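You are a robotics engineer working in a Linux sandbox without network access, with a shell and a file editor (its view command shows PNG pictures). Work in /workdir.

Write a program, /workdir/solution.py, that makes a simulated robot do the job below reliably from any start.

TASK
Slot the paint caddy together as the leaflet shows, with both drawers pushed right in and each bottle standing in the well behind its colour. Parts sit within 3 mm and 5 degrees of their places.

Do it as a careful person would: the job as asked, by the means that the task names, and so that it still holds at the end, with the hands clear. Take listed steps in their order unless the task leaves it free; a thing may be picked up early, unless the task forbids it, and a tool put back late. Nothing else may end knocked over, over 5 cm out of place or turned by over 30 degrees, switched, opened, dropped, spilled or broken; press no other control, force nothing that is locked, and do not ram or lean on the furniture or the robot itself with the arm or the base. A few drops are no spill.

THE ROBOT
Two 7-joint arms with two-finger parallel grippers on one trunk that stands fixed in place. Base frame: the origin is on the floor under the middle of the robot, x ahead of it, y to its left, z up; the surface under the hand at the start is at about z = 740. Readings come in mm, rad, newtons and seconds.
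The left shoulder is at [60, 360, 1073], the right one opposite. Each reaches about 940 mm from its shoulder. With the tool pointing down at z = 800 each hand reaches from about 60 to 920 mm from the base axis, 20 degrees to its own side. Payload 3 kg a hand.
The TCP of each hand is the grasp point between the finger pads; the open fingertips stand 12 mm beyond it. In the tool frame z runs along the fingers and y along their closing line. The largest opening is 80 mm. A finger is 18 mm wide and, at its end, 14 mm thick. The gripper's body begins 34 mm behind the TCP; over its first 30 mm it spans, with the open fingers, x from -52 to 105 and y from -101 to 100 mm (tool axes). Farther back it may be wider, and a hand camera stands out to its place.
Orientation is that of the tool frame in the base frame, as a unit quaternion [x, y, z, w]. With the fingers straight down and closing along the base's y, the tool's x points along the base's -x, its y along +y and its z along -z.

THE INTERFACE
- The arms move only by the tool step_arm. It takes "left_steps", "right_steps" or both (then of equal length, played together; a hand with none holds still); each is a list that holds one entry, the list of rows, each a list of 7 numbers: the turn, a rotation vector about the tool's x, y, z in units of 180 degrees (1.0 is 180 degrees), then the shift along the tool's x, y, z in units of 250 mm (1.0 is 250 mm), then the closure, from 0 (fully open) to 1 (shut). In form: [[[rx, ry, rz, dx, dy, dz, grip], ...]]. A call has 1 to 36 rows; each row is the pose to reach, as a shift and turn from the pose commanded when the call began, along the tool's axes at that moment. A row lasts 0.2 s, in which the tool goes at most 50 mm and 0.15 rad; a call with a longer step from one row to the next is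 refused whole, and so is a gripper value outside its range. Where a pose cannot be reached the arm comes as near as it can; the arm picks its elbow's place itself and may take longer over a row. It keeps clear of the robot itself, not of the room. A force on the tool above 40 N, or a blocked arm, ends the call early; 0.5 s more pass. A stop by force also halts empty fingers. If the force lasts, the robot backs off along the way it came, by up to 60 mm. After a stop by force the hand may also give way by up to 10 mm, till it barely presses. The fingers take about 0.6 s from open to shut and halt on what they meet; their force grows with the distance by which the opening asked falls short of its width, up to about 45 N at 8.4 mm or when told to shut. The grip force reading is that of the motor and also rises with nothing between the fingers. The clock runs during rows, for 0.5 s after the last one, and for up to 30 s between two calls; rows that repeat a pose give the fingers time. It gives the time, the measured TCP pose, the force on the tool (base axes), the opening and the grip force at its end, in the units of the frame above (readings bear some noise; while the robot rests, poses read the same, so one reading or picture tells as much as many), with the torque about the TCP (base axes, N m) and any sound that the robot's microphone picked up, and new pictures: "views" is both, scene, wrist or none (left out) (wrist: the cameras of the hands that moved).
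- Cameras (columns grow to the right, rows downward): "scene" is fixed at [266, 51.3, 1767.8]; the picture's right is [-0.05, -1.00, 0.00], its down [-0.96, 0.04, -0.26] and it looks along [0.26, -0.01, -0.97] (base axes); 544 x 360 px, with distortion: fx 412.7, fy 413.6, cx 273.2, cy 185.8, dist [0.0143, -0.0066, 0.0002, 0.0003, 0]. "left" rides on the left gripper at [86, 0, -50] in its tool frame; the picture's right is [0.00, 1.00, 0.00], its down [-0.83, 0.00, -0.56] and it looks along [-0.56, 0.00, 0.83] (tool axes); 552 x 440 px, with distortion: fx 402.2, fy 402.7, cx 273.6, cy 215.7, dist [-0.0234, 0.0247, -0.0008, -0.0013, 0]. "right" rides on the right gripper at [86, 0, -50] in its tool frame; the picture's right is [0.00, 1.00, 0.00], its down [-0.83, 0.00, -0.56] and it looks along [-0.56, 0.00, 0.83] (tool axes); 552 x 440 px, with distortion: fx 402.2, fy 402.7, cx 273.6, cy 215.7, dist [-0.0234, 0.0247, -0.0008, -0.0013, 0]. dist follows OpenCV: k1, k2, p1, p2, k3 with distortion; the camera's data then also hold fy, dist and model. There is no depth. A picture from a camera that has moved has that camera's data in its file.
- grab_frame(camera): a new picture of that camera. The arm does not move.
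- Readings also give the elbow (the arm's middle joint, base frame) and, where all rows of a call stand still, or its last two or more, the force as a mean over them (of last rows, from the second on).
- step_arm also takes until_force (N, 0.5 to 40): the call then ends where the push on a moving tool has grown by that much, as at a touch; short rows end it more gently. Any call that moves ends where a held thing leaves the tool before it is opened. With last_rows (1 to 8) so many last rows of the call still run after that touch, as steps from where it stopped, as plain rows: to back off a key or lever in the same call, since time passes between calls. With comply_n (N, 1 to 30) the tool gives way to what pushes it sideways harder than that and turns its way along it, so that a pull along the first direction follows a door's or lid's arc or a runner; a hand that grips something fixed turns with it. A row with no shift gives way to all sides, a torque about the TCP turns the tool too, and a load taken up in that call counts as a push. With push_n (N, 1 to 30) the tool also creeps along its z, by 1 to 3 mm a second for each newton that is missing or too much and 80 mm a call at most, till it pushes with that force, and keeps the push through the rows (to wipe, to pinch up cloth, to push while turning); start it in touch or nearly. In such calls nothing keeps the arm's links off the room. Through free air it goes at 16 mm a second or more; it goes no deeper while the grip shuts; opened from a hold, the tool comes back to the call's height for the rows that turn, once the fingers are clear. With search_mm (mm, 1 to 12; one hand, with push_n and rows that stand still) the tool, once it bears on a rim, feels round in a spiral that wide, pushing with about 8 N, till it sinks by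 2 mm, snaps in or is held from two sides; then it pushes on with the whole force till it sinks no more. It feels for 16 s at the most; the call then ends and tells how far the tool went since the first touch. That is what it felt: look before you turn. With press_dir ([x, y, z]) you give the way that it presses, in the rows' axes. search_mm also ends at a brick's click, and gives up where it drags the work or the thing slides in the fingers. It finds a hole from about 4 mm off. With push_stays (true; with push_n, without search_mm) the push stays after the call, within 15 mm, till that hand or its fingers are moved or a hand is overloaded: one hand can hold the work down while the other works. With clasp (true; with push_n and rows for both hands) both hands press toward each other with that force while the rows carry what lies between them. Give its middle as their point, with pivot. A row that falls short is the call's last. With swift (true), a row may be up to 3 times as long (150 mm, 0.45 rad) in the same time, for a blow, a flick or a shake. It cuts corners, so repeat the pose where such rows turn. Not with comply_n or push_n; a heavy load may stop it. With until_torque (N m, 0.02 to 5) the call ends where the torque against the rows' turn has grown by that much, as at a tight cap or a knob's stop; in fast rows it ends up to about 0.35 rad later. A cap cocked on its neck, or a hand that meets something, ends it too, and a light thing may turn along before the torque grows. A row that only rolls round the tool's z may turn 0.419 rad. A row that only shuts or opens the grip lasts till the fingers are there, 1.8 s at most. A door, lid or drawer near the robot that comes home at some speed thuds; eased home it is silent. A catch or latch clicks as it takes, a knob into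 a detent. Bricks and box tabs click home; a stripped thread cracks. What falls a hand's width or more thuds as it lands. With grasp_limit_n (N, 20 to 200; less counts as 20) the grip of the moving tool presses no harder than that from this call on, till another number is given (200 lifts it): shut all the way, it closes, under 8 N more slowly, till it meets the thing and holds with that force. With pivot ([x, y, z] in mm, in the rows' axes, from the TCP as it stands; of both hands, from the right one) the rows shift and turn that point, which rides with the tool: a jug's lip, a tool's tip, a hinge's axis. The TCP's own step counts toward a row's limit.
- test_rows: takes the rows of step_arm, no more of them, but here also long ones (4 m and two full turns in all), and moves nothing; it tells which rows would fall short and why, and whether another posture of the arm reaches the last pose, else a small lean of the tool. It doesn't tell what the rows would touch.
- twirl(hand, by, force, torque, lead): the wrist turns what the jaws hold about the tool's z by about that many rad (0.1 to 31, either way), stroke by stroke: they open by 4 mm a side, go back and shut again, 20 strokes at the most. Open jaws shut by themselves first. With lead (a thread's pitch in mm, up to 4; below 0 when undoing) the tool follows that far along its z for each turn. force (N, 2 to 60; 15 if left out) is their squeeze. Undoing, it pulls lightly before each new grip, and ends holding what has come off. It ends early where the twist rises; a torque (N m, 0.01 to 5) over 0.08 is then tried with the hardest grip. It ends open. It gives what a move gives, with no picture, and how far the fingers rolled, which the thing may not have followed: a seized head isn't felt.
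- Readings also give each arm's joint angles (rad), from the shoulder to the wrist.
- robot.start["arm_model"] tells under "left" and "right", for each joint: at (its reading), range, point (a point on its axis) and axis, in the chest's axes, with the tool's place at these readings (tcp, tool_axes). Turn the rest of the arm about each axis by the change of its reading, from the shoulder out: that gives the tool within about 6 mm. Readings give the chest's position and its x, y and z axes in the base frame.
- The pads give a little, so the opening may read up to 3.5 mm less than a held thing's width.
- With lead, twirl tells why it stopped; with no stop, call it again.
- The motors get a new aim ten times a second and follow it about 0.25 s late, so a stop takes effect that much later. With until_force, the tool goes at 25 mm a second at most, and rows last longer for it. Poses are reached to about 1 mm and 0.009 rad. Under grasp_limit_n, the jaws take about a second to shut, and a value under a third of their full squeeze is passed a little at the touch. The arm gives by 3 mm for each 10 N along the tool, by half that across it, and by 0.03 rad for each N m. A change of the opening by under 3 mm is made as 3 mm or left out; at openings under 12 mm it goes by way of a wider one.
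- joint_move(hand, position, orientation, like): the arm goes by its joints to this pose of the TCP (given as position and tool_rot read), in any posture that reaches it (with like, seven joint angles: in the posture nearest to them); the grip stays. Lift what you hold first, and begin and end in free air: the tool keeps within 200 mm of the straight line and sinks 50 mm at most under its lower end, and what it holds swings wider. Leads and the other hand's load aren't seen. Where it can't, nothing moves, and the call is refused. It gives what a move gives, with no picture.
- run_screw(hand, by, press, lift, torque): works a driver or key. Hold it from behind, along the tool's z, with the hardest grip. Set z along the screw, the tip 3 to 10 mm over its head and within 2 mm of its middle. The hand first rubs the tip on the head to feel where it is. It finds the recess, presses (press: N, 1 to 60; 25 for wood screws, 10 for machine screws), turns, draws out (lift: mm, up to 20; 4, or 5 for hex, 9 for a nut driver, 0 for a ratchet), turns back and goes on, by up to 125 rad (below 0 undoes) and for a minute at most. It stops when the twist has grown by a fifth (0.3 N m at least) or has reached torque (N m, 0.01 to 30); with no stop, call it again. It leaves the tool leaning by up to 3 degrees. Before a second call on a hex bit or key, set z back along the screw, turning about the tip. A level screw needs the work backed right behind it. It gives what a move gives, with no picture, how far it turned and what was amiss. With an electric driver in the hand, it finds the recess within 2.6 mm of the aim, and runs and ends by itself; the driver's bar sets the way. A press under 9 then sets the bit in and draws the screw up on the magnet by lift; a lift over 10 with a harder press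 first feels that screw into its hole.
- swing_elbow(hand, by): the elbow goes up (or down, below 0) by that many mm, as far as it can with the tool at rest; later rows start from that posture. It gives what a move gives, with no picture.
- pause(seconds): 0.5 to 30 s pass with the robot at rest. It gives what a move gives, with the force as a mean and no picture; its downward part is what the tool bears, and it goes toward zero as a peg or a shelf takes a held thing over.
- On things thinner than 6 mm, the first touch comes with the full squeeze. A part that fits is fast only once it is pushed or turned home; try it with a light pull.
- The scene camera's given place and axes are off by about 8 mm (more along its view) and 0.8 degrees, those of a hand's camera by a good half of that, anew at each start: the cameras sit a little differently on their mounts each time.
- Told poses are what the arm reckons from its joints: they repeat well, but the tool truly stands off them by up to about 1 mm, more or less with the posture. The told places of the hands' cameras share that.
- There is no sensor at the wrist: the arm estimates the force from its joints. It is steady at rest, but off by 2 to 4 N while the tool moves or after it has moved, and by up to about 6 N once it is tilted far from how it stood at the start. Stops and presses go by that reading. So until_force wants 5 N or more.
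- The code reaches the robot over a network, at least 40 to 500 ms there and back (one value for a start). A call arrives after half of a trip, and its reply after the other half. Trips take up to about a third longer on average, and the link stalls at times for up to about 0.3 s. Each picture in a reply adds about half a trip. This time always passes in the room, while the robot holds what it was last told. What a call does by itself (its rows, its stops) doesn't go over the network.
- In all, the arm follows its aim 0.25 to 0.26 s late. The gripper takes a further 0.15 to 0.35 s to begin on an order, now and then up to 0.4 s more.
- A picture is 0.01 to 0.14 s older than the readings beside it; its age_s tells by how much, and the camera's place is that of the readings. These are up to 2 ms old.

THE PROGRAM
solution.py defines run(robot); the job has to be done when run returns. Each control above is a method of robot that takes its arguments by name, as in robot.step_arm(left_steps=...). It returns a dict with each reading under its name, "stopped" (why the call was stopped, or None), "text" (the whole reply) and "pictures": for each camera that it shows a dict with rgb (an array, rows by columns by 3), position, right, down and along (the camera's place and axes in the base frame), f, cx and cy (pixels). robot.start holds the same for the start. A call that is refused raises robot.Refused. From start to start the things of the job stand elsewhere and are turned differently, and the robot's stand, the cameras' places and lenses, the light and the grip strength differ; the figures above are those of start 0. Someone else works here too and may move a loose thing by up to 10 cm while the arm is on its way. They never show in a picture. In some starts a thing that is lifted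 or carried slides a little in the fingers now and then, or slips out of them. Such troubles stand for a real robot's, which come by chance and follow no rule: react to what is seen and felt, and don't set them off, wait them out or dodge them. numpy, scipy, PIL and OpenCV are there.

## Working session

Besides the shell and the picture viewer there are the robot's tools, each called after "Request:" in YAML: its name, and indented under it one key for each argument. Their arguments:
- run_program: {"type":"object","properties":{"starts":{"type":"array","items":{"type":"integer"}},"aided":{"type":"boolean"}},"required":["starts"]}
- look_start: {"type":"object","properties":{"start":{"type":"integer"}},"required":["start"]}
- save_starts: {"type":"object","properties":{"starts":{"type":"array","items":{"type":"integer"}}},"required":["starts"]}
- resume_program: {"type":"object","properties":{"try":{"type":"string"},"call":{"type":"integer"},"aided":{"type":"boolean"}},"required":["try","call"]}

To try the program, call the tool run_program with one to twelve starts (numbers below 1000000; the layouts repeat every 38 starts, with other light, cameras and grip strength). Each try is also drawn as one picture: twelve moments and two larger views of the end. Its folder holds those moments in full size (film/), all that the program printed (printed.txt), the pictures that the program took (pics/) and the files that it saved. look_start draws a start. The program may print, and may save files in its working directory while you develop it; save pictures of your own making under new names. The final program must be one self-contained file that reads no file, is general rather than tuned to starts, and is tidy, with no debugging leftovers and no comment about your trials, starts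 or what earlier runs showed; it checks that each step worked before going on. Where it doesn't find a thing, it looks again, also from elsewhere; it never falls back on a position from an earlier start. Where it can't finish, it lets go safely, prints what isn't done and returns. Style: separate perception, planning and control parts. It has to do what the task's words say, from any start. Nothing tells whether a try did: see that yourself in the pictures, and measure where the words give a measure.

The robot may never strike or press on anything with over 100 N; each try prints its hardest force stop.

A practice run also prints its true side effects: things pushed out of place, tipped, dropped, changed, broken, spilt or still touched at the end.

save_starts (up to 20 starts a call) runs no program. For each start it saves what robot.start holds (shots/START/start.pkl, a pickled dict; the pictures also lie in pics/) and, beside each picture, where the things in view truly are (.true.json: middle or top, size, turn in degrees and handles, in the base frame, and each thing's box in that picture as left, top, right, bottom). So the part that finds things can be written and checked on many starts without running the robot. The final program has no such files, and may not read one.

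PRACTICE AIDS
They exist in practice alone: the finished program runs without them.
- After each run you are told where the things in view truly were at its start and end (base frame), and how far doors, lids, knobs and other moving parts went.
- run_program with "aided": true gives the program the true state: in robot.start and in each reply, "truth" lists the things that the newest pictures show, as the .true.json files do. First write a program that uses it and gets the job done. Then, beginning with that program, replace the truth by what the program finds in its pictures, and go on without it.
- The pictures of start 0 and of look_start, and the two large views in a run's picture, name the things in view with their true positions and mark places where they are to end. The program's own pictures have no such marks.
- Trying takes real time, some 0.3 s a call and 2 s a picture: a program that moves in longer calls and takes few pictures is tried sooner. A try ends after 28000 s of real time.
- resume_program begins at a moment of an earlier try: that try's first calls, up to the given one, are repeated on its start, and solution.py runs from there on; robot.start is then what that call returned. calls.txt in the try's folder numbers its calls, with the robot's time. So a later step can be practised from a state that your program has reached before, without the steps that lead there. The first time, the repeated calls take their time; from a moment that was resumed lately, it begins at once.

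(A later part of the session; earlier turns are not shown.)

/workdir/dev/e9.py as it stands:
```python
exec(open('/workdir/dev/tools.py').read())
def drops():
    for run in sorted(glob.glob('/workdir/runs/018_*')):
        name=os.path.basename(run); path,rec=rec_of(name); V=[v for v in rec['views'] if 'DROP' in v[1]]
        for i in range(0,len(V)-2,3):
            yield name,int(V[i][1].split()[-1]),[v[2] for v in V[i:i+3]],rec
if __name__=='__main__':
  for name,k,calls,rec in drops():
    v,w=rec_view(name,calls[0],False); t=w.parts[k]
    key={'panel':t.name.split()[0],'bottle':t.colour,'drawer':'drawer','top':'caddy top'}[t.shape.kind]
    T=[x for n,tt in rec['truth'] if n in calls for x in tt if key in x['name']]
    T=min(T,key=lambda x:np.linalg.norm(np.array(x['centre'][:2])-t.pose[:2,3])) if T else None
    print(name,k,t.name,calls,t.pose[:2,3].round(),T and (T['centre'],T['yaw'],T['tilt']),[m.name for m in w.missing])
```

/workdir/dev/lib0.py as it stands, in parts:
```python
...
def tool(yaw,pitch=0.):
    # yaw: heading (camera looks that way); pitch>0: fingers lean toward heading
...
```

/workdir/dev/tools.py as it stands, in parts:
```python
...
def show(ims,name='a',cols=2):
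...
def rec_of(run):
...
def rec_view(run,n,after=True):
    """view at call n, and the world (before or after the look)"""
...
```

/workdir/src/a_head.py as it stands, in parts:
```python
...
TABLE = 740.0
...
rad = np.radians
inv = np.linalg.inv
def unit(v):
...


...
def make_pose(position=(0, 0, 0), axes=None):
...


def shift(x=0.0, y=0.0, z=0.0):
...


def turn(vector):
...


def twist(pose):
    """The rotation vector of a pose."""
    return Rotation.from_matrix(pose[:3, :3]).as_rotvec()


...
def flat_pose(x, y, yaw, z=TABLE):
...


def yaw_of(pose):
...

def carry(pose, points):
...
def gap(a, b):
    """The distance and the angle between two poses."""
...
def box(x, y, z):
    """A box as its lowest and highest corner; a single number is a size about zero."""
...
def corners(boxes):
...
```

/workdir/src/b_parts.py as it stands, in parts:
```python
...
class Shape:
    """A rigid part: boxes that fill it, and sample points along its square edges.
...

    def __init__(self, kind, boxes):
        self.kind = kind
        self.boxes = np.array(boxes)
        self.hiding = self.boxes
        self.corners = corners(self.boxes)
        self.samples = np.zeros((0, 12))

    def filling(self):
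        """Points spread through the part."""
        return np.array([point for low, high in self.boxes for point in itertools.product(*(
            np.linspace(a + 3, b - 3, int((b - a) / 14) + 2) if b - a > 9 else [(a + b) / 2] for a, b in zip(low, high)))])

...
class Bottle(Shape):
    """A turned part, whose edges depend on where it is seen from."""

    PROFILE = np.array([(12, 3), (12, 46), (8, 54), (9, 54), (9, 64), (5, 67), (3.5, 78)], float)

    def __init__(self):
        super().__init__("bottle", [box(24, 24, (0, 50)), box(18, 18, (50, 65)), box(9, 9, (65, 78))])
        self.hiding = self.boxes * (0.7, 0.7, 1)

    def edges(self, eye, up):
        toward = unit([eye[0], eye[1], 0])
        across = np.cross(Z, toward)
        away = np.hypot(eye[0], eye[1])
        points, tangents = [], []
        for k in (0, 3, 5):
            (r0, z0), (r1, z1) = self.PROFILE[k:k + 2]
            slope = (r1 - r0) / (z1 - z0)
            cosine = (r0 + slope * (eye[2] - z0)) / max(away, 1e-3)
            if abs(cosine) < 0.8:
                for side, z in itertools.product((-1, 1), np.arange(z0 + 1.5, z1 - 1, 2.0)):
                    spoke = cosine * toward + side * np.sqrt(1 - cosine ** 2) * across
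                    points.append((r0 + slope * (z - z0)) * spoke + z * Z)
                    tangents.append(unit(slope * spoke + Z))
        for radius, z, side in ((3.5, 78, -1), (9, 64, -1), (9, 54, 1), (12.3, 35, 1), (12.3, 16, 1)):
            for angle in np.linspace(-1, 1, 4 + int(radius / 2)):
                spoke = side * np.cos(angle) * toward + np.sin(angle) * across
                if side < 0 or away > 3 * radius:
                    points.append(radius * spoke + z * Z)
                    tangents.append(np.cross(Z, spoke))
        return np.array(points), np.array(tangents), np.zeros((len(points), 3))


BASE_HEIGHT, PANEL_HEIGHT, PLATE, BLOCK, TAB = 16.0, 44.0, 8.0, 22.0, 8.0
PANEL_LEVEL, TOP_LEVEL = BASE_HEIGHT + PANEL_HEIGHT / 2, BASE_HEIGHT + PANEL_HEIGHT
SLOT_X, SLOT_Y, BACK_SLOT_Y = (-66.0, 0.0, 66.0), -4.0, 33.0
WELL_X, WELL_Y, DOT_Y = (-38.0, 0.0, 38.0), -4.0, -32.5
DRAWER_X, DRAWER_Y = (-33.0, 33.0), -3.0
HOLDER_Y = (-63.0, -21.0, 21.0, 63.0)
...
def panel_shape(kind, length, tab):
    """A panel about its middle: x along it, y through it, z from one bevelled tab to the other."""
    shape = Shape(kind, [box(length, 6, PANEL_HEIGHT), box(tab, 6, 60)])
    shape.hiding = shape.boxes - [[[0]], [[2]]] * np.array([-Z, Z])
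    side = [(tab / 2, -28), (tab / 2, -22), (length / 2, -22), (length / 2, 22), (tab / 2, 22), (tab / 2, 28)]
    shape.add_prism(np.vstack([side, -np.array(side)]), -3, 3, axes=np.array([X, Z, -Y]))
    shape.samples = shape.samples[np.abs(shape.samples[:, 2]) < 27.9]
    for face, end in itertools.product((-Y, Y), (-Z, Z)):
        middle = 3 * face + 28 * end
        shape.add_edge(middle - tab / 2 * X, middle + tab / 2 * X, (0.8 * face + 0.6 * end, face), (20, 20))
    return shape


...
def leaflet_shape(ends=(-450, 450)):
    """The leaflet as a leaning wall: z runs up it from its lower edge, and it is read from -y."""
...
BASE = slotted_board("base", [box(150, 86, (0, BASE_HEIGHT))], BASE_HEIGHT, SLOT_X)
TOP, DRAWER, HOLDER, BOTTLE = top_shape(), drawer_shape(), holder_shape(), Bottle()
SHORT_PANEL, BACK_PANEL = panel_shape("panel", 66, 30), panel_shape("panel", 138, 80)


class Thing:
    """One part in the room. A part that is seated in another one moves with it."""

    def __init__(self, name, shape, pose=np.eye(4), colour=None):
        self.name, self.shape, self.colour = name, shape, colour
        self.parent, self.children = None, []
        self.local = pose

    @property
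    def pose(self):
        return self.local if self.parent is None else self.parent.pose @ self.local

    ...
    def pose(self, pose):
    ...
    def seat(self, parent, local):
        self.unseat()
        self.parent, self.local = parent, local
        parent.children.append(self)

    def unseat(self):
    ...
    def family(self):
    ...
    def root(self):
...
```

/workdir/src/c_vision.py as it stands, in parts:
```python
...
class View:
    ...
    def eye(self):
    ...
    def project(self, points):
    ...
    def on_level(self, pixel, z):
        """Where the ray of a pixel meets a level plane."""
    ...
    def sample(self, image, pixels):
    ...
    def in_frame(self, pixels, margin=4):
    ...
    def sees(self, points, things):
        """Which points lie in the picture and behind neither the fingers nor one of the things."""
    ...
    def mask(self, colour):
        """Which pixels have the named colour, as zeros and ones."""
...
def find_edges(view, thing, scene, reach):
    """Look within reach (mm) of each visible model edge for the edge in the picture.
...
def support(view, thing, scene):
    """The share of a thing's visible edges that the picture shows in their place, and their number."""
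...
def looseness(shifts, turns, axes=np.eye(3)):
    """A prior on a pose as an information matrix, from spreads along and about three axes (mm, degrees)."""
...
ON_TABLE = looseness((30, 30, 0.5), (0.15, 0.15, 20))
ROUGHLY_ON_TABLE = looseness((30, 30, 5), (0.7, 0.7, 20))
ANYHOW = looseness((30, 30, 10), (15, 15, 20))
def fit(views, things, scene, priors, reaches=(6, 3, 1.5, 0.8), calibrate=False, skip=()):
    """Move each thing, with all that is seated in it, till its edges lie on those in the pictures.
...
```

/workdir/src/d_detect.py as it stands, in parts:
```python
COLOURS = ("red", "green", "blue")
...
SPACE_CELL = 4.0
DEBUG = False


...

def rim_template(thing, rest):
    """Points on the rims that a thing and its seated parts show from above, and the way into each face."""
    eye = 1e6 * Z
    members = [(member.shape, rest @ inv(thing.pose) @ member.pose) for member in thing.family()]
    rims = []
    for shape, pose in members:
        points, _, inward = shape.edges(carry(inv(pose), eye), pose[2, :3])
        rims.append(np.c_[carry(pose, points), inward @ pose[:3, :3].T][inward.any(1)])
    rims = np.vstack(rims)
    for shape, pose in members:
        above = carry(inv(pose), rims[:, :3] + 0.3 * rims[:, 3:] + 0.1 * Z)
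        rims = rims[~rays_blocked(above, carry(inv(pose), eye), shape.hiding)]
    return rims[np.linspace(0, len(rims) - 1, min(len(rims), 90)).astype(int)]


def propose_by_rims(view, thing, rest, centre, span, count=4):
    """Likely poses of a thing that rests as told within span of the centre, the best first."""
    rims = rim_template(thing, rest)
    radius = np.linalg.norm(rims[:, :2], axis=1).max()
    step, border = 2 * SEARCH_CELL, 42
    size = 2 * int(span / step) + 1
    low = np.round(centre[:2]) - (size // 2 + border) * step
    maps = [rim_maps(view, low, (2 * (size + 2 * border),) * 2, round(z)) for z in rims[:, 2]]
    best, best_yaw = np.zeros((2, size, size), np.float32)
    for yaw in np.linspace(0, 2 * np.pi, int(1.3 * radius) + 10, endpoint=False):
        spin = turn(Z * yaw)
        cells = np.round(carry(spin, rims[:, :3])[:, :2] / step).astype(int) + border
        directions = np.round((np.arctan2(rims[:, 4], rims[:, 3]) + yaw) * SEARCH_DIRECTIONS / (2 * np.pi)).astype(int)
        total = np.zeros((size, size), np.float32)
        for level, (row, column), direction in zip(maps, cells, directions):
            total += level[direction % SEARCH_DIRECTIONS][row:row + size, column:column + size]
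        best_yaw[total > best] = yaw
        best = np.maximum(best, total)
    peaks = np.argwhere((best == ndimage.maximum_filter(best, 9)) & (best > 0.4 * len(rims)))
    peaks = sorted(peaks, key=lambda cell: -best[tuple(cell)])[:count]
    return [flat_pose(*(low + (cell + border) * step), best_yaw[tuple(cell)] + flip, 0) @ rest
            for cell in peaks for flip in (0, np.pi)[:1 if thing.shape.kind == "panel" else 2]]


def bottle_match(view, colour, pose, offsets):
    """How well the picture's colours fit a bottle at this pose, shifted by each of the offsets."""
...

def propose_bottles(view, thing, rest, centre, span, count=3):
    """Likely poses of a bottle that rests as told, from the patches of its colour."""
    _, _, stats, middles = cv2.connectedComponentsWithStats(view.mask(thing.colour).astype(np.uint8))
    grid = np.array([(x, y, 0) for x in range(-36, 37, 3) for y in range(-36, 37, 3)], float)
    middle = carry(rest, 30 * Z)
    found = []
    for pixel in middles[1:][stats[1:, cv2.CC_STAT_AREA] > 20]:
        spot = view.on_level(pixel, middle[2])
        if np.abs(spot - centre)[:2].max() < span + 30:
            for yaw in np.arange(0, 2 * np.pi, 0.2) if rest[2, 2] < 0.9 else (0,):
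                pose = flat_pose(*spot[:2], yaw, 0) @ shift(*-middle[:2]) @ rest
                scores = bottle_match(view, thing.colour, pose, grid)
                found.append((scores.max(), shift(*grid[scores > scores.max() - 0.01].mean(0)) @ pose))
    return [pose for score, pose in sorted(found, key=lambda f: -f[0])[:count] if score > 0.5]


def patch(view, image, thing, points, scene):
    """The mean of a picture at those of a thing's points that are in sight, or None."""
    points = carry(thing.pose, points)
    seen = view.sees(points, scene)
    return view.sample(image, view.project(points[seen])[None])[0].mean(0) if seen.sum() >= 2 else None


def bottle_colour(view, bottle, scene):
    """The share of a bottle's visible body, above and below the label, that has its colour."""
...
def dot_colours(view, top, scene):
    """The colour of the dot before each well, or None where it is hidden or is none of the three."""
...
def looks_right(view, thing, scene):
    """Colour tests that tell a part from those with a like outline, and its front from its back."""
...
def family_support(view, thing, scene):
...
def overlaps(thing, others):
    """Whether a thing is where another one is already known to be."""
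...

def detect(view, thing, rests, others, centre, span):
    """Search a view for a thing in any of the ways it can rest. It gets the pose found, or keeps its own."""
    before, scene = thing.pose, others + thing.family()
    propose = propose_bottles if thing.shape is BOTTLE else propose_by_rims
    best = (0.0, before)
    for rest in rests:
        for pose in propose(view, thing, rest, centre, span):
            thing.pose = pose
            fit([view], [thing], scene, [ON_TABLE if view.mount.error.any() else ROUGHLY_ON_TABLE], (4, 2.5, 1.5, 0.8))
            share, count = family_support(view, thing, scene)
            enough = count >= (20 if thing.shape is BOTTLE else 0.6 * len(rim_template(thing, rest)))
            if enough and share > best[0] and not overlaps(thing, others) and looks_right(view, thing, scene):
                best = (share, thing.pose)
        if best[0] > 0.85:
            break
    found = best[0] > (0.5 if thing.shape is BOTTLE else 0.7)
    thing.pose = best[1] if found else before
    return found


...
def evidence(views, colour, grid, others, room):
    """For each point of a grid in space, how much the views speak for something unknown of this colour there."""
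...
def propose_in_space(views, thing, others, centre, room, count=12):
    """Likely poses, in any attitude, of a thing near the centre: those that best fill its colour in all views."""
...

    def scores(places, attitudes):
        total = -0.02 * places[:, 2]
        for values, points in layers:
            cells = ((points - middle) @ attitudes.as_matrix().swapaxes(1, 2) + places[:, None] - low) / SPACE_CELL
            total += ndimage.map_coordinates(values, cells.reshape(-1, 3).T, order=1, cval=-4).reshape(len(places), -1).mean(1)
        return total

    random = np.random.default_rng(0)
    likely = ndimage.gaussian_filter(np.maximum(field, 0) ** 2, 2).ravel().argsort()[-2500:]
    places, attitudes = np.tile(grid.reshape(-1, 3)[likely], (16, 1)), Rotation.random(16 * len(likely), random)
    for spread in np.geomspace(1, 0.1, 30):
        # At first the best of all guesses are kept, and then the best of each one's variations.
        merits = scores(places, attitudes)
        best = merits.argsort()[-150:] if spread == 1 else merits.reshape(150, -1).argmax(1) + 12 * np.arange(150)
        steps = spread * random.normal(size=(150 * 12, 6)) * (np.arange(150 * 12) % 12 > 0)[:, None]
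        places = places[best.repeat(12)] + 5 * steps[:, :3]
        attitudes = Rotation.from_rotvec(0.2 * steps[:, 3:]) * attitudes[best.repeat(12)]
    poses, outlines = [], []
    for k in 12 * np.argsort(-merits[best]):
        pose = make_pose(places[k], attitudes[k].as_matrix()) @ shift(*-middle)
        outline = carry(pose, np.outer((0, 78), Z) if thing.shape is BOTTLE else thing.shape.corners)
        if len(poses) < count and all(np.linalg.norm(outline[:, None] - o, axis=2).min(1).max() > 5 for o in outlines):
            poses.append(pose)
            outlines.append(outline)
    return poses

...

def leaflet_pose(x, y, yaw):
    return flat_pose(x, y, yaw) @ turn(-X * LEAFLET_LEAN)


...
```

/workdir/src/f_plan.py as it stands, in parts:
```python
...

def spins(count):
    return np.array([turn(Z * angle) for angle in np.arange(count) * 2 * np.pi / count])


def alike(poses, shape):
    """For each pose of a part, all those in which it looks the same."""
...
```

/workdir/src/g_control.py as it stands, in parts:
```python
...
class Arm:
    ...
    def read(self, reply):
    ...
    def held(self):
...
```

View /workdir/tmp/a.png

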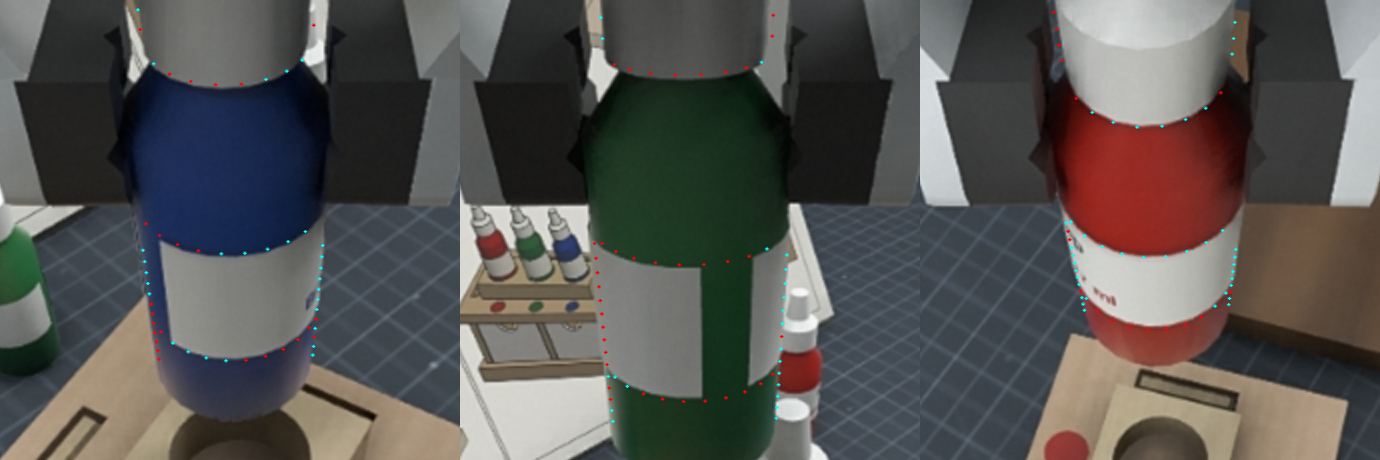

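```bash
cd /workdir && cat > tmp/v.py <<'E'
exec(open('/workdir/dev/tools.py').read())
import collections
res=collections.defaultdict(list)
e0=Bottle.edges
def e1(self,eye,up):
    P,T,I=e0(self,eye,up); toward=unit([eye[0],eye[1],0]); across=np.cross(Z,toward)
    sp=np.array([np.cos(a)*toward+np.sin(a)*across for a in np.linspace(-.9,.9,9)])
    return np.vstack([P,12*sp+2*Z]),np.vstack([T,np.cross(Z,sp)]),np.vstack([I,0*sp])
Bottle.edges=e1
for path in sorted(glob.glob('/workdir/runs/019*')+glob.glob('/workdir/runs/017*')):
    run=os.path.basename(path); rec=rec_of(run)[1]; prev=False
    for r in rec['views']:
        st=r[13]; held=[k for k,(p,_,_) in enumerate(st['parts'][:8]) if p is not None and p>=12 and k>=5]
        if held and not prev:
            v,w=rec_view(run,r[2],False); b=w.parts[held[0]]; b.parent.pose=v.tool
            P,N,f,wt,lit=find_edges(v,b,[b],1.5); L=carry(inv(b.pose),P); sc=np.linalg.norm(P-v.eye,axis=1)/v.focal[0]
            rad_=np.hypot(L[:,0],L[:,1]); out=unit(L*(1,1,0))@b.pose[:3,:3].T
            dz=((v.project(P+0.1*b.pose[:3,2])-v.project(P))*N).sum(1)*10; dr=((v.project(P+0.1*out)-v.project(P))*N).sum(1)*10
            for z in (2,16,35,54,64,78):
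                m=(np.abs(L[:,2]-z)<.01)&(wt>.3)
                if m.sum()>2: res['z%d'%z].append(np.median(f[m]/dz[m]))
            for nm,lo,hi in (('low',3,16),('label',16.1,34.9),('up',35.1,46),('cap',54.1,63.9)):
                m=(L[:,2]>lo)&(L[:,2]<hi)&(wt>.3)
                if m.sum()>2: res[nm].append(np.mean(f[m]/dr[m]))
        prev=bool(held)
for k,v in res.items(): print(k,len(v),np.median(v).round(2),np.std(v).round(2))
E
python tmp/v.py
```

```text
z2 26 0.1 0.66
z16 26 0.83 0.42
z35 26 0.02 0.41
z54 20 -0.04 0.29
low 26 -0.23 0.21
label 26 0.27 0.19
cap 8 -0.2 0.14
```

```bash
cd /workdir && for r in runs/017*; do echo $r; grep -E "SETBACK|thud" $r/log.txt | cut -c1-190 | head -6; done; python dev/e9.py | cut -c1-150
```

```text
runs/017_start1
 105  157.7 SETBACK fetch>pick>lift>move the back panel has slipped out of the fingers
 111  166.8 SETBACK fit_part>fetch>draw_nearer the back panel is out of reach
 111  166.8 SETBACK fit_part>fetch>draw_nearer the back panel is out of reach
 111  166.8 SETBACK fit_part>fetch>draw_nearer the back panel is out of reach
 111  166.8 SETBACK fit_part>fetch>draw_nearer the back panel is out of reach
runs/017_start2
 128  209.0 SETBACK fit_part>slot_in>hover>need the base is not to be seen
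 156  268.4 SETBACK fit_part>slot_in>hover>need the base is not to be seen
 173  304.6 SETBACK fit_part>fetch>pick>grip the top has been moved
 302  524.2 SETBACK fit_bottle>fit_part>slot_in the blue bottle does not go in
 386  648.9 SETBACK fit_bottle>fit_part>slot_in the red bottle does not go in
runs/017_start3
 133  249.8 SETBACK fetch>pick>lift>move the top has slipped out of the fingers
 147  276.1 SETBACK fetch>pick>lift>move the top has slipped out of the fingers
 306  562.4 SETBACK fit_bottle>fit_part>slot_in the green bottle does not go in
 344  622.9 SETBACK fit_bottle>fit_part>slot_in the green bottle does not go in
runs/017_start4
  89  167.6 SETBACK fetch>pick>lift>move the short panel has slipped out of the fingers
 113  207.5 SETBACK fit_short_panel>fit_part>fetch>draw_nearer the short panel is out of reach
 113  207.5 SETBACK fit_short_panel>fit_part>fetch>draw_nearer the short panel is out of reach
 113  207.5 SETBACK fit_short_panel>fit_part>fetch>draw_nearer the short panel is out of reach
 113  207.5 SETBACK fit_short_panel>fit_part>fetch>draw_nearer the short panel is out of reach
 113  207.5 SETBACK fit_short_panel>fit_part>fetch>draw_nearer the short panel is out of reach
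018_start0 11 back panel [46, 48, 50] [634. 297.] ([671.0, 300.0, 754.0], -55.0, 113) ['back panel']
018_start0 9 short panel [63, 65, 67] [563. 249.] ([533.0, 224.0, 778.0], -55.0, 0) ['back panel', 'short panel']
018_start0 8 short panel [80, 82, 84] [530. 224.] ([485.0, 207.0, 743.0], -52.0, 90) ['back panel', 'short panel', 'short panel']
018_start0 10 short panel [97, 99, 101] [604. 271.] ([601.0, 272.0, 778.0], -55.0, 0) ['back panel', 'short panel', 'short panel', 'short panel']
018_start0 3 drawer [116, 118, 120] [ 591. -233.] ([610.0, -241.0, 761.0], -52.0, 0) ['back panel', 'short panel', 'short panel', 'short panel', 'draw
018_start0 5 red bottle [134, 136, 138] [661.  23.] ([699.0, 6.0, 752.0], -119.0, 90) ['back panel', 'short panel', 'short panel', 'short panel', 'dra
018_start0 6 green bottle [152, 154, 156] [717. -66.] ([640.0, -35.0, 752.0], -156.0, 90) ['back panel', 'short panel', 'short panel', 'short panel', 
018_start0 7 blue bottle [170, 172, 174] [614. -51.] ([537.0, -90.0, 752.0], 73.0, 90) ['back panel', 'short panel', 'short panel', 'short panel', 'dr
018_start0 1 top [188, 190, 192] [ 709. -198.] ([709.0, -197.0, 751.0], -87.0, 0) ['back panel', 'short panel', 'short panel', 'short panel', 'drawer'
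018_start10 9 short panel [46, 48, 50] [651. 134.] ([657.0, 138.0, 759.0], -89.0, 90) ['short panel']
018_start10 8 short panel [71, 73, 75] [611. 133.] ([594.0, 134.0, 778.0], -90.0, 29) ['short panel', 'short panel']
018_start10 3 drawer [97, 99, 101] [ 636. -439.] ([658.0, -446.0, 761.0], -134.0, 0) ['short panel', 'short panel', 'drawer']
018_start10 5 red bottle [115, 117, 119] [816. -74.] ([816.0, -74.0, 779.0], -29.0, 0) ['short panel', 'short panel', 'drawer', 'red bottle']
018_start10 6 green bottle [133, 135, 137] [ 508. -148.] ([541.0, -127.0, 752.0], -70.0, 90) ['short panel', 'short panel', 'drawer', 'red bottle', 'g
018_start10 7 blue bottle [150, 152, 154] [638.  18.] ([686.0, 24.0, 752.0], 96.0, 90) ['short panel', 'drawer', 'red bottle', 'green bottle', 'blue b
018_start10 1 top [168, 170, 172] [ 766. -427.] ([767.0, -427.0, 751.0], -86.0, 0) ['short panel', 'drawer', 'red bottle', 'green bottle', 'blue bottl
018_start5 9 short panel [45, 47, 49] [644. 112.] ([607.0, 110.0, 778.0], -83.0, 0) ['short panel']
018_start5 8 short panel [62, 64, 66] [603. 107.] ([629.0, 114.0, 759.0], -80.0, 90) ['short panel', 'short panel']
018_start5 11 back panel [80, 82, 84] [736. 127.] ([709.0, 121.0, 769.0], -83.0, 63) ['short panel', 'short panel', 'back panel']
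018_start5 5 red bottle [104, 106, 108] [ 610. -307.] ([549.0, -317.0, 752.0], -82.0, 90) ['short panel', 'short panel', 'back panel', 'red bottle']
018_start5 6 green bottle [121, 123, 125] [ 676. -310.] ([664.0, -264.0, 752.0], -165.0, 90) ['short panel', 'short panel', 'back panel', 'red bottle'
018_start5 7 blue bottle [139, 141, 143] [463.  18.] ([452.0, -28.0, 752.0], -13.0, 90) ['short panel', 'short panel', 'back panel', 'red bottle', 'gr
018_start5 1 top [157, 159, 161] [ 766. -426.] ([767.0, -422.0, 751.0], -38.0, 0) ['short panel', 'short panel', 'back panel', 'red bottle', 'green bo
018_start7 11 back panel [45, 47, 49] [698. 203.] ([745.0, 253.0, 752.0], -63.0, 105) ['back panel']
018_start7 8 short panel [62, 64, 66] [579. 200.] ([616.0, 199.0, 778.0], -86.0, 0) ['back panel', 'short panel']
018_start7 9 short panel [80, 82, 84] [619. 199.] ([622.0, 187.0, 759.0], -90.0, 90) ['back panel', 'short panel', 'short panel']
018_start7 10 short panel [98, 100, 102] [655. 199.] ([657.0, 202.0, 778.0], -87.0, 0) ['back panel', 'short panel', 'short panel', 'short panel']
018_start7 3 drawer [117, 119, 121] [ 581. -254.] ([582.0, -259.0, 761.0], -125.0, 0) ['back panel', 'short panel', 'short panel', 'short panel', 'dra
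018_start7 5 red bottle [136, 138, 140] [729.  71.] ([681.0, 79.0, 752.0], 48.0, 90) ['back panel', 'short panel', 'short panel', 'short panel', 'draw
018_start7 6 green bottle [153, 155, 157] [494. 128.] ([468.0, 87.0, 752.0], -32.0, 90) ['back panel', 'short panel', 'short panel', 'short panel', 'd
018_start7 7 blue bottle [170, 172, 174] [774. 131.] ([799.0, 43.0, 752.0], 167.0, 90) ['back panel', 'short panel', 'short panel', 'short panel', 'dr
018_start7 1 top [189, 191, 193] [ 712. -289.] ([712.0, -288.0, 751.0], -111.0, 0) ['back panel', 'short panel', 'short panel', 'short panel', 'drawer
018_start8 8 short panel [45, 47, 49] [599. 104.] ([577.0, 97.0, 755.0], -65.0, 116) ['short panel']
018_start8 11 back panel [63, 65, 67] [721. 152.] ([691.0, 145.0, 773.0], -67.0, 59) ['short panel', 'back panel']
018_start8 3 drawer [97, 99, 101] [ 491. -177.] ([478.0, -167.0, 761.0], 175.0, 0) ['short panel', 'back panel', 'drawer']
018_start8 5 red bottle [114, 116, 118] [ 682. -167.] ([726.0, -198.0, 752.0], 40.0, 90) ['short panel', 'back panel', 'drawer', 'red bottle']
018_start8 6 green bottle [132, 134, 136] [526. -60.] ([525.0, -60.0, 779.0], 165.0, 0) ['short panel', 'back panel', 'drawer', 'red bottle', 'green b
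018_start8 7 blue bottle [150, 152, 154] [ 791. -116.] ([778.0, -150.0, 752.0], -21.0, 90) ['short panel', 'back panel', 'drawer', 'red bottle', 'gree
018_start8 1 top [168, 170, 172] [ 738. -315.] ([740.0, -313.0, 751.0], -78.0, 0) ['short panel', 'back panel', 'drawer', 'red bottle', 'green bottle'
```

```bash
cd /workdir && cp -r src tmp/src_ctx4 && python - <<'E'
import re
def sub(path, old, new, count=1):
    s=open(path).read(); assert s.count(old)>=1, (path, old[:60]); open(path,'w').write(s.replace(old,new) if count==0 else s.replace(old,new,count))
B='src/b_parts.py'
sub(B,'''    def __init__(self, kind, boxes):
        self.kind = kind
        self.boxes = np.array(boxes)
        self.hiding = self.boxes
        self.corners = corners(self.boxes)
        self.samples = np.zeros((0, 12))
''','''    def __init__(self, kind, boxes):
        self.kind = kind
        self.boxes = self.hiding = np.array(boxes)
        self.corners = self.landmarks = corners(self.boxes)
        self.symmetry = spins(1)
        self.samples = np.zeros((0, 12))

    def mismatch(self, a, b):
        """How far the part at one pose stands out from the part at another."""
        return np.linalg.norm(carry(a, self.landmarks)[:, None] - carry(b, self.landmarks), axis=2).min(1).max()
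''')
sub(B,'(9, 54), (9, 64)','(8.8, 54), (8.8, 64)')
sub(B,'''        self.hiding = self.boxes * (0.7, 0.7, 1)
''','''        self.hiding = self.boxes * (0.7, 0.7, 1)
        self.landmarks = np.outer((0, 78), Z)
        self.symmetry = spins(24)
''')
sub(B,'(12.3, 35, 1), (12.3, 16, 1)):','(12.3, 35, 1), (12.3, 16.8, 1), (12, 2, 1)):')
sub(B,'''    shape.hiding = shape.boxes - [[[0]], [[2]]] * np.array([-Z, Z])
''','''    shape.hiding = shape.boxes - [[[0]], [[2]]] * np.array([-Z, Z])
    shape.symmetry = np.vstack([spins(2), spins(2) @ turn(X * np.pi)])
''')
sub(B,'''SHORT_PANEL, BACK_PANEL = panel_shape("panel", 66, 30), panel_shape("panel", 138, 80)
''','''SHORT_PANEL, BACK_PANEL = panel_shape("panel", 66, 30), panel_shape("panel", 138, 80)
CADDY = Shape("caddy", [box(150, 86, (0, TOP_LEVEL + PLATE)), box(114, (WELL_Y - 18, WELL_Y + 18), (TOP_LEVEL, 146))])

# The places for each kind of part, in the frame of what carries it.
PLACES = {
    BASE: {SHORT_PANEL: [shift(x, SLOT_Y, PANEL_LEVEL) @ turn(Z * np.pi / 2) for x in SLOT_X],
           BACK_PANEL: [shift(0, BACK_SLOT_Y, PANEL_LEVEL)],
           TOP: [shift(z=TOP_LEVEL)],
           DRAWER: [shift(x, DRAWER_Y, BASE_HEIGHT) for x in DRAWER_X],
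           BOTTLE: [shift(x, WELL_Y, TOP_LEVEL + PLATE) for x in WELL_X]},
    HOLDER: {SHORT_PANEL: [shift(0, y, PANEL_LEVEL) for y in HOLDER_Y[:3]],
             BACK_PANEL: [shift(0, HOLDER_Y[3], PANEL_LEVEL)]},
}
''')
sub(B,'''        self.parent, self.children = None, []
        self.local = pose
''','''        self.parent, self.children = None, []
        self.local, self.fallen = pose, False
''')
sub(B,'self.parent, self.local = parent, local\n','self.parent, self.local, self.fallen = parent, local, False\n')
A='src/a_head.py'
sub(A,'''def twist(pose):''','''def spins(count):
    return np.array([turn(Z * angle) for angle in np.arange(count) * 2 * np.pi / count])


def twist(pose):''')
D='src/d_detect.py'
sub(D,'DEBUG = False\n','RANDOM = np.random.default_rng(0)\n')
sub(D,'    random = np.random.default_rng(0)\n','')
sub(D,'16 * len(likely), random)','16 * len(likely), RANDOM)')
sub(D,'spread * random.normal','spread * RANDOM.normal')
s=open(D).read()
a=s.index('    poses, outlines = [], []'); b=s.index('def leaflet_pose')
s=s[:a]+'''    poses = []
    for k in 12 * np.argsort(-merits[best]):
        pose = make_pose(places[k], attitudes[k].as_matrix()) @ shift(*-middle)
        if len(poses) < count and all(thing.shape.mismatch(pose, other) > 5 for other in poses):
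            poses.append(pose)
    return poses


def detect_in_space(views, thing, others, centre, room):
    """Search several views for a thing that may have fallen anyhow. It gets the pose found, or keeps its own."""
    before, scene = thing.pose, others + [thing]
    best = (0.0, before)
    flips = spins(2 if thing.shape in (TOP, DRAWER) else 1)
    for pose, flip in itertools.product([before, *propose_in_space(views, thing, others, centre, room)], flips):
        thing.pose = pose @ flip
        fit(views, [thing], scene, [ANYHOW], (5, 3, 2, 1.2, 0.8))
        shares, counts = np.array([support(view, thing, scene) for view in views]).T
        share = shares @ counts / (counts.sum() + 15)
        if share > best[0] and not overlaps(thing, others) and any(looks_right(view, thing, scene) for view in views):
            best = (share, thing.pose)
    found = best[0] > (0.5 if thing.shape is BOTTLE else 0.62)
    thing.pose = best[1] if found else before
    return found


def likeliest_spot(views, thing, others, room):
    """Where on the table the views show the most of a thing's colour that nothing known explains."""
    grid = (FLOOR_PLAN + 12 * Z)[:, :, None]
    field = ndimage.gaussian_filter(np.maximum(evidence(views, thing.colour or "birch", grid, others, room), 0), 3)
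    return FLOOR_PLAN.reshape(-1, 3)[field.argmax()]


'''+s[b:]
open(D,'w').write(s)
E
cat > src/e_world.py <<'E'
FLOOR_CELL = 5.0
FLOOR_PLAN = np.dstack([*np.meshgrid(np.arange(200, 1101, FLOOR_CELL), np.arange(-600, 601, FLOOR_CELL), indexing="ij"),
                        np.full((181, 241), TABLE)])
NUDGED = looseness((3, 3, 1), (0.3, 0.3, 3))
LYING_STILL = looseness((1.5, 1.5, 0.5), (0.7, 0.7, 1.5))
IN_ITS_PLACE = looseness((3, 3, 3), (2, 2, 2))


def lowest(poses, boxes):
    """The height of the lowest corner of the boxes at each pose."""
    return (poses[..., 2, :3] @ corners(boxes).T).min(-1) + poses[..., 2, 3]


def set_on_table(thing):
    """Correct a thing's pose so that it stands flat on the table."""
    thing.pose = flat_pose(*thing.pose[:2, 3], yaw_of(thing.pose))


def in_the_fingers(tool, shape):
    """A prior for a held part: it can slide and turn only in the plane of the pads."""
    slide, swing = (1.5, 1.5) if shape is BOTTLE else (3, 4)
    return looseness((slide, 0.6, 3), (0.6, swing, 0.6), tool[:3, :3])


def drawer_front(view, caddy, x):
    """Where a drawer's white front meets the base, as a y in the caddy's frame, or None if no front shows."""
    ys = np.arange(-42, -30, 0.25)
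    line = np.array([[(x + across, y, BASE_HEIGHT) for across in range(-22, 23, 4)] for y in ys])
    board, front = (view.sample(view.tint, view.project(carry(caddy.pose, line + step))) for step in (-1.2 * Y, 1.2 * Z))
    contrast = np.median((board - front) @ (1, -1, 0), axis=1)
    return ys[contrast > 0.9 * contrast.max()].mean() if contrast.max() > 0.08 else None


class World:
    """What is known of the table: where the parts are, and where the mat is bare."""

    def __init__(self):
        self.holder, self.base, self.top = Thing("panel holder", HOLDER), Thing("base", BASE), Thing("top", TOP)
        self.short_panels = [Thing("short panel", SHORT_PANEL) for _ in SLOT_X]
        self.back_panel = Thing("back panel", BACK_PANEL)
        self.drawers = [Thing("drawer", DRAWER) for _ in DRAWER_X]
        self.bottles = [Thing(colour + " bottle", BOTTLE, colour=colour) for colour in COLOURS]
        self.leaflet = Thing("leaflet", leaflet_shape(), leaflet_pose(FLOOR_PLAN[-1, 0, 0], 0, -np.pi / 2))
        self.parts = [self.holder, self.top, self.base, *self.drawers, *self.bottles, *self.short_panels, self.back_panel]
        for panel in self.parts[-4:]:
            panel.seat(self.holder, self.empty_places(panel, self.holder)[0])
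        self.missing = [thing for thing in self.parts if thing.parent is None]
        self.bare = np.zeros(FLOOR_PLAN.shape[:2], bool)
        self.dot_votes = np.zeros((len(WELL_X), len(COLOURS)))
        self.site = None  # where the caddy is to be built, once that is chosen

    def scene(self):
        """All parts whose place is known."""
        return [thing for thing in self.parts if thing.root() not in self.missing]

    def standing(self):
        """The known parts that are neither held nor seated in another one."""
        return [thing for thing in self.scene() if thing.parent is None]

    def obstacles(self, *without):
        return [t for t in self.scene() if t.root() in self.parts and t not in without] + [self.leaflet]

    def skyline(self, point):
        """The height of the tallest part near a point."""
        near = [t for t in self.obstacles()[:-1] if np.linalg.norm((t.pose[:3, 3] - point)[:2]) < 130]
        return max((carry(t.pose, t.shape.corners)[:, 2].max() for t in near), default=TABLE)

    def is_loose(self, thing):
        """Whether a part stands by itself, so that it can simply be set aside."""
        return thing in (self.top, *self.drawers, *self.bottles) and thing.parent is None and not thing.fallen

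    def empty_places(self, thing, frame):
        """The places that a part may take in the base or the holder, in their frame."""
        places = PLACES[frame.shape].get(thing.shape, [])
        if thing.shape is BOTTLE:
            places = [place for place, colour in zip(places, self.well_colours() or ()) if colour == thing.colour]
        taken = [other.local for other in frame.children if other.shape is thing.shape]
        return [place for place in places if all(gap(place, pose)[0] > 35 for pose in taken)]

    def well_colours(self):
        """The colour that belongs to each well, or None while the dots seen leave it in doubt."""
        orders = sorted(itertools.permutations(range(len(COLOURS))), key=lambda o: -self.dot_votes[range(len(o)), o].sum())
        best, second = (self.dot_votes[range(len(order)), order].sum() for order in orders[:2])
        return [COLOURS[k] for k in orders[0]] if best >= second + 2 else None

    def lose(self, thing):
        thing.unseat()
        if thing not in self.missing:
            self.missing.append(thing)

    def search(self, view, thing, centre, span):
        """Look near the centre for a missing part that stands on the table. Returns whether it was found."""
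        found = thing.shape.kind != "panel" and detect(view, thing, self.scene(), centre, span)
        if found:
            self.missing.remove(thing)
            thing.fallen = False
        return found

    def search_fallen(self, views, thing, centre):
        """Look near the centre for a missing part that may lie anyhow, or may be in a place of its own after all."""
        if thing not in (self.holder, self.base) and detect_in_space(views, thing, self.scene(), centre, self.room):
            self.missing.remove(thing)
            thing.fallen = thing.shape.kind == "panel" or not thing.upright or abs(thing.pose[2, 3] - TABLE) > 2.5 or (
                thing.shape.mismatch(thing.pose, flat_pose(*thing.pose[:2, 3], yaw_of(thing.pose))) > 4)
            for frame in (self.holder, self.base):
                for place in self.empty_places(thing, frame):
                    if thing.shape.mismatch(thing.pose, frame.pose @ place) < 3.5:
                        thing.seat(frame, place)

    def track(self, view, thing, prior):
        """Refit a thing where it is thought to be. Returns whether it is there, or None if the view cannot tell."""
        before, scene = thing.pose, self.scene()
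        count = family_support(view, thing, scene)[1]
        if count < 14:
            return None
        fit([view], [thing], scene, [16 * prior], (1.5, 0.8))
        near, share = thing.pose, family_support(view, thing, scene)[0]
        if share < (0.75 if thing.shape is BOTTLE else 0.92):
            thing.pose = before
            fit([view], [thing], scene, [prior])
            wide_share = family_support(view, thing, scene)[0]
            thing.pose, share = (thing.pose, wide_share) if wide_share > share + 0.06 else (near, share)
        if thing.shape is BOTTLE:
            share = min(share + 0.2, 1.5 * bottle_colour(view, thing, scene))
        if share > 0.6:
            return True
        thing.pose = before
        return False if count >= (30 if thing.shape is BOTTLE else 50) and share < 0.45 else None

    def is_seated(self, view, thing):
        """Whether a part is in the place that it is thought to be seated in, or None if the view cannot tell."""
        place = thing.local
        there = self.track(view, thing, IN_ITS_PLACE)
        distance, angle = gap(thing.local, place)
        thing.local = place
        return there and bool(distance < 2.2 and angle < rad(4))

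    def observe(self, view):
        """Bring all that stands in a view up to date. Returns the things that were seen."""
        seen = []
        for thing in self.standing():
            if not thing.fallen:
                set_on_table(thing)
            there = self.track(view, thing, LYING_STILL if thing.fallen else NUDGED)
            if there:
                seen.append(thing)
            elif there is not None:
                self.lose(thing)
        for thing in list(self.missing):
            centre = thing.pose[:3, 3]
            if view.in_frame(view.project(centre), -150) and self.search(view, thing, centre, 130):
                seen.append(thing)
        if self.top.root() in seen and self.top.upright:
            for well, colour in enumerate(dot_colours(view, self.top, self.scene())):
                self.dot_votes[well] += np.array(COLOURS) == colour
        return seen

    def discover(self, views, things):
        """Search whole views for those of the things that are missing."""
        for view, thing in itertools.product(views, things):
            if thing in self.missing:
                self.search(view, thing, view.on_level(view.centre, TABLE), 300)

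    def calibrate(self, views):
        """Fit one camera's error on its mount, together with the wooden parts that its views show."""
        things, scene = [t for t in self.standing() if t.shape is not BOTTLE], self.scene()
        priors = [ON_TABLE] * len(things)
        for thing in things:
            set_on_table(thing)
        fit(views, things, scene, priors, (10, 10, 6, 3, 1.5), calibrate=True)
        moved = [(view, thing) for view in views for thing in things if family_support(view, thing, scene)[0] < 0.5]
        fit(views, things, scene, priors, (1.5, 0.8, 0.8), calibrate=True, skip=moved)

    def map_mat(self, views):
        """Note where the mat is bare, or is covered only by parts that are kept track of."""
        for view in views:
            seen = view.sees(FLOOR_PLAN.reshape(-1, 3), []).reshape(self.bare.shape)
            self.bare |= seen & (view.sample(view.mask("mat"), view.project(FLOOR_PLAN)) > 0.5)
        along = np.arange(-450, 451, FLOOR_CELL)
        behind = flat_pose(*self.leaflet.pose[:2, 3], yaw_of(self.leaflet.pose)) @ shift(y=30)
        beside = along[self.room(carry(behind, along[:, None] * X)) > 12]
        self.leaflet.shape = leaflet_shape((beside[beside < 0].max(initial=-450), beside[beside > 0].min(initial=450)))
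        for thing in self.standing():
            extent = np.abs(thing.shape.corners).max(0) + 20
            self.bare |= (np.abs(carry(inv(thing.pose), FLOOR_PLAN)) < extent)[..., :2].all(2)

    def room(self, points):
        """How far each point is from the table's edge and from all that is no part of the job."""
        distance = ndimage.distance_transform_edt(np.pad(self.bare, 1)) * FLOOR_CELL
        cells = (points - FLOOR_PLAN[0, 0]).reshape(-1, 3)[:, :2] / FLOOR_CELL + 1
        return ndimage.map_coordinates(distance, cells.T, order=1).reshape(points.shape[:-1])


E
python - <<'E'
def sub(path, old, new):
    s=open(path).read(); assert s.count(old)==1, (path, s.count(old), old[:60]); open(path,'w').write(s.replace(old,new))
D='/workdir/src/d_detect.py'
# only standing poses are searched for by rims and by colour: drop the "rest" argument
sub(D,'def rim_template(thing, rest):','def rim_template(thing):')
sub(D,'(member.shape, rest @ inv(thing.pose) @ member.pose)','(member.shape, shift(z=TABLE) @ inv(thing.pose) @ member.pose)')
sub(D,'''def propose_by_rims(view, thing, rest, centre, span, count=4):
    """Likely poses of a thing that rests as told within span of the centre, the best first."""
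    rims = rim_template(thing, rest)''','''def propose_by_rims(view, thing, centre, span, count=4):
    """Likely poses of a thing that stands on the table within span of the centre, the best first."""
    rims = rim_template(thing)''')
sub(D,'''    return [flat_pose(*(low + (cell + border) * step), best_yaw[tuple(cell)] + flip, 0) @ rest
            for cell in peaks for flip in (0, np.pi)[:1 if thing.shape.kind == "panel" else 2]]''','''    return [flat_pose(*(low + (cell + border) * step), best_yaw[tuple(cell)] + flip) for cell in peaks for flip in (0, np.pi)]''')
s=open(D).read()
a=s.index('def propose_bottles'); b=s.index('def patch(')
s=s[:a]+'''def propose_bottles(view, thing, centre, span, count=3):
    """Likely poses of a standing bottle, from the patches of its colour."""
    _, _, stats, middles = cv2.connectedComponentsWithStats(view.mask(thing.colour).astype(np.uint8))
    grid = np.array([(x, y, 0) for x in range(-36, 37, 3) for y in range(-36, 37, 3)], float)
    found = []
    for pixel in middles[1:][stats[1:, cv2.CC_STAT_AREA] > 20]:
        pose = flat_pose(*view.on_level(pixel, TABLE + 30)[:2], 0)
        if np.abs(pose[:2, 3] - centre[:2]).max() < span + 30:
            scores = bottle_match(view, thing.colour, pose, grid)
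            found.append((scores.max(), shift(*grid[scores > scores.max() - 0.01].mean(0)) @ pose))
    return [pose for score, pose in sorted(found, key=lambda f: -f[0])[:count] if score > 0.5]


'''+s[b:]
a=s.index('def detect(view'); b=s.index('    found = best[0] > (0.5 if thing.shape is BOTTLE else 0.7)')
s=s[:a]+'''def detect(view, thing, others, centre, span):
    """Search a view for a thing that stands on the table. It gets the pose found, or keeps its own."""
    before, scene = thing.pose, others + thing.family()
    best = (0.0, before)
    for pose in (propose_bottles if thing.shape is BOTTLE else propose_by_rims)(view, thing, centre, span):
        thing.pose = pose
        fit([view], [thing], scene, [ON_TABLE if view.mount.error.any() else ROUGHLY_ON_TABLE], (4, 2.5, 1.5, 0.8))
        share, count = family_support(view, thing, scene)
        enough = count >= (20 if thing.shape is BOTTLE else 0.6 * len(rim_template(thing)))
        if enough and share > best[0] and not overlaps(thing, others) and looks_right(view, thing, scene):
            best = (share, thing.pose)
'''+s[b:]
open(D,'w').write(s)
E
```

```text
(no output)
```

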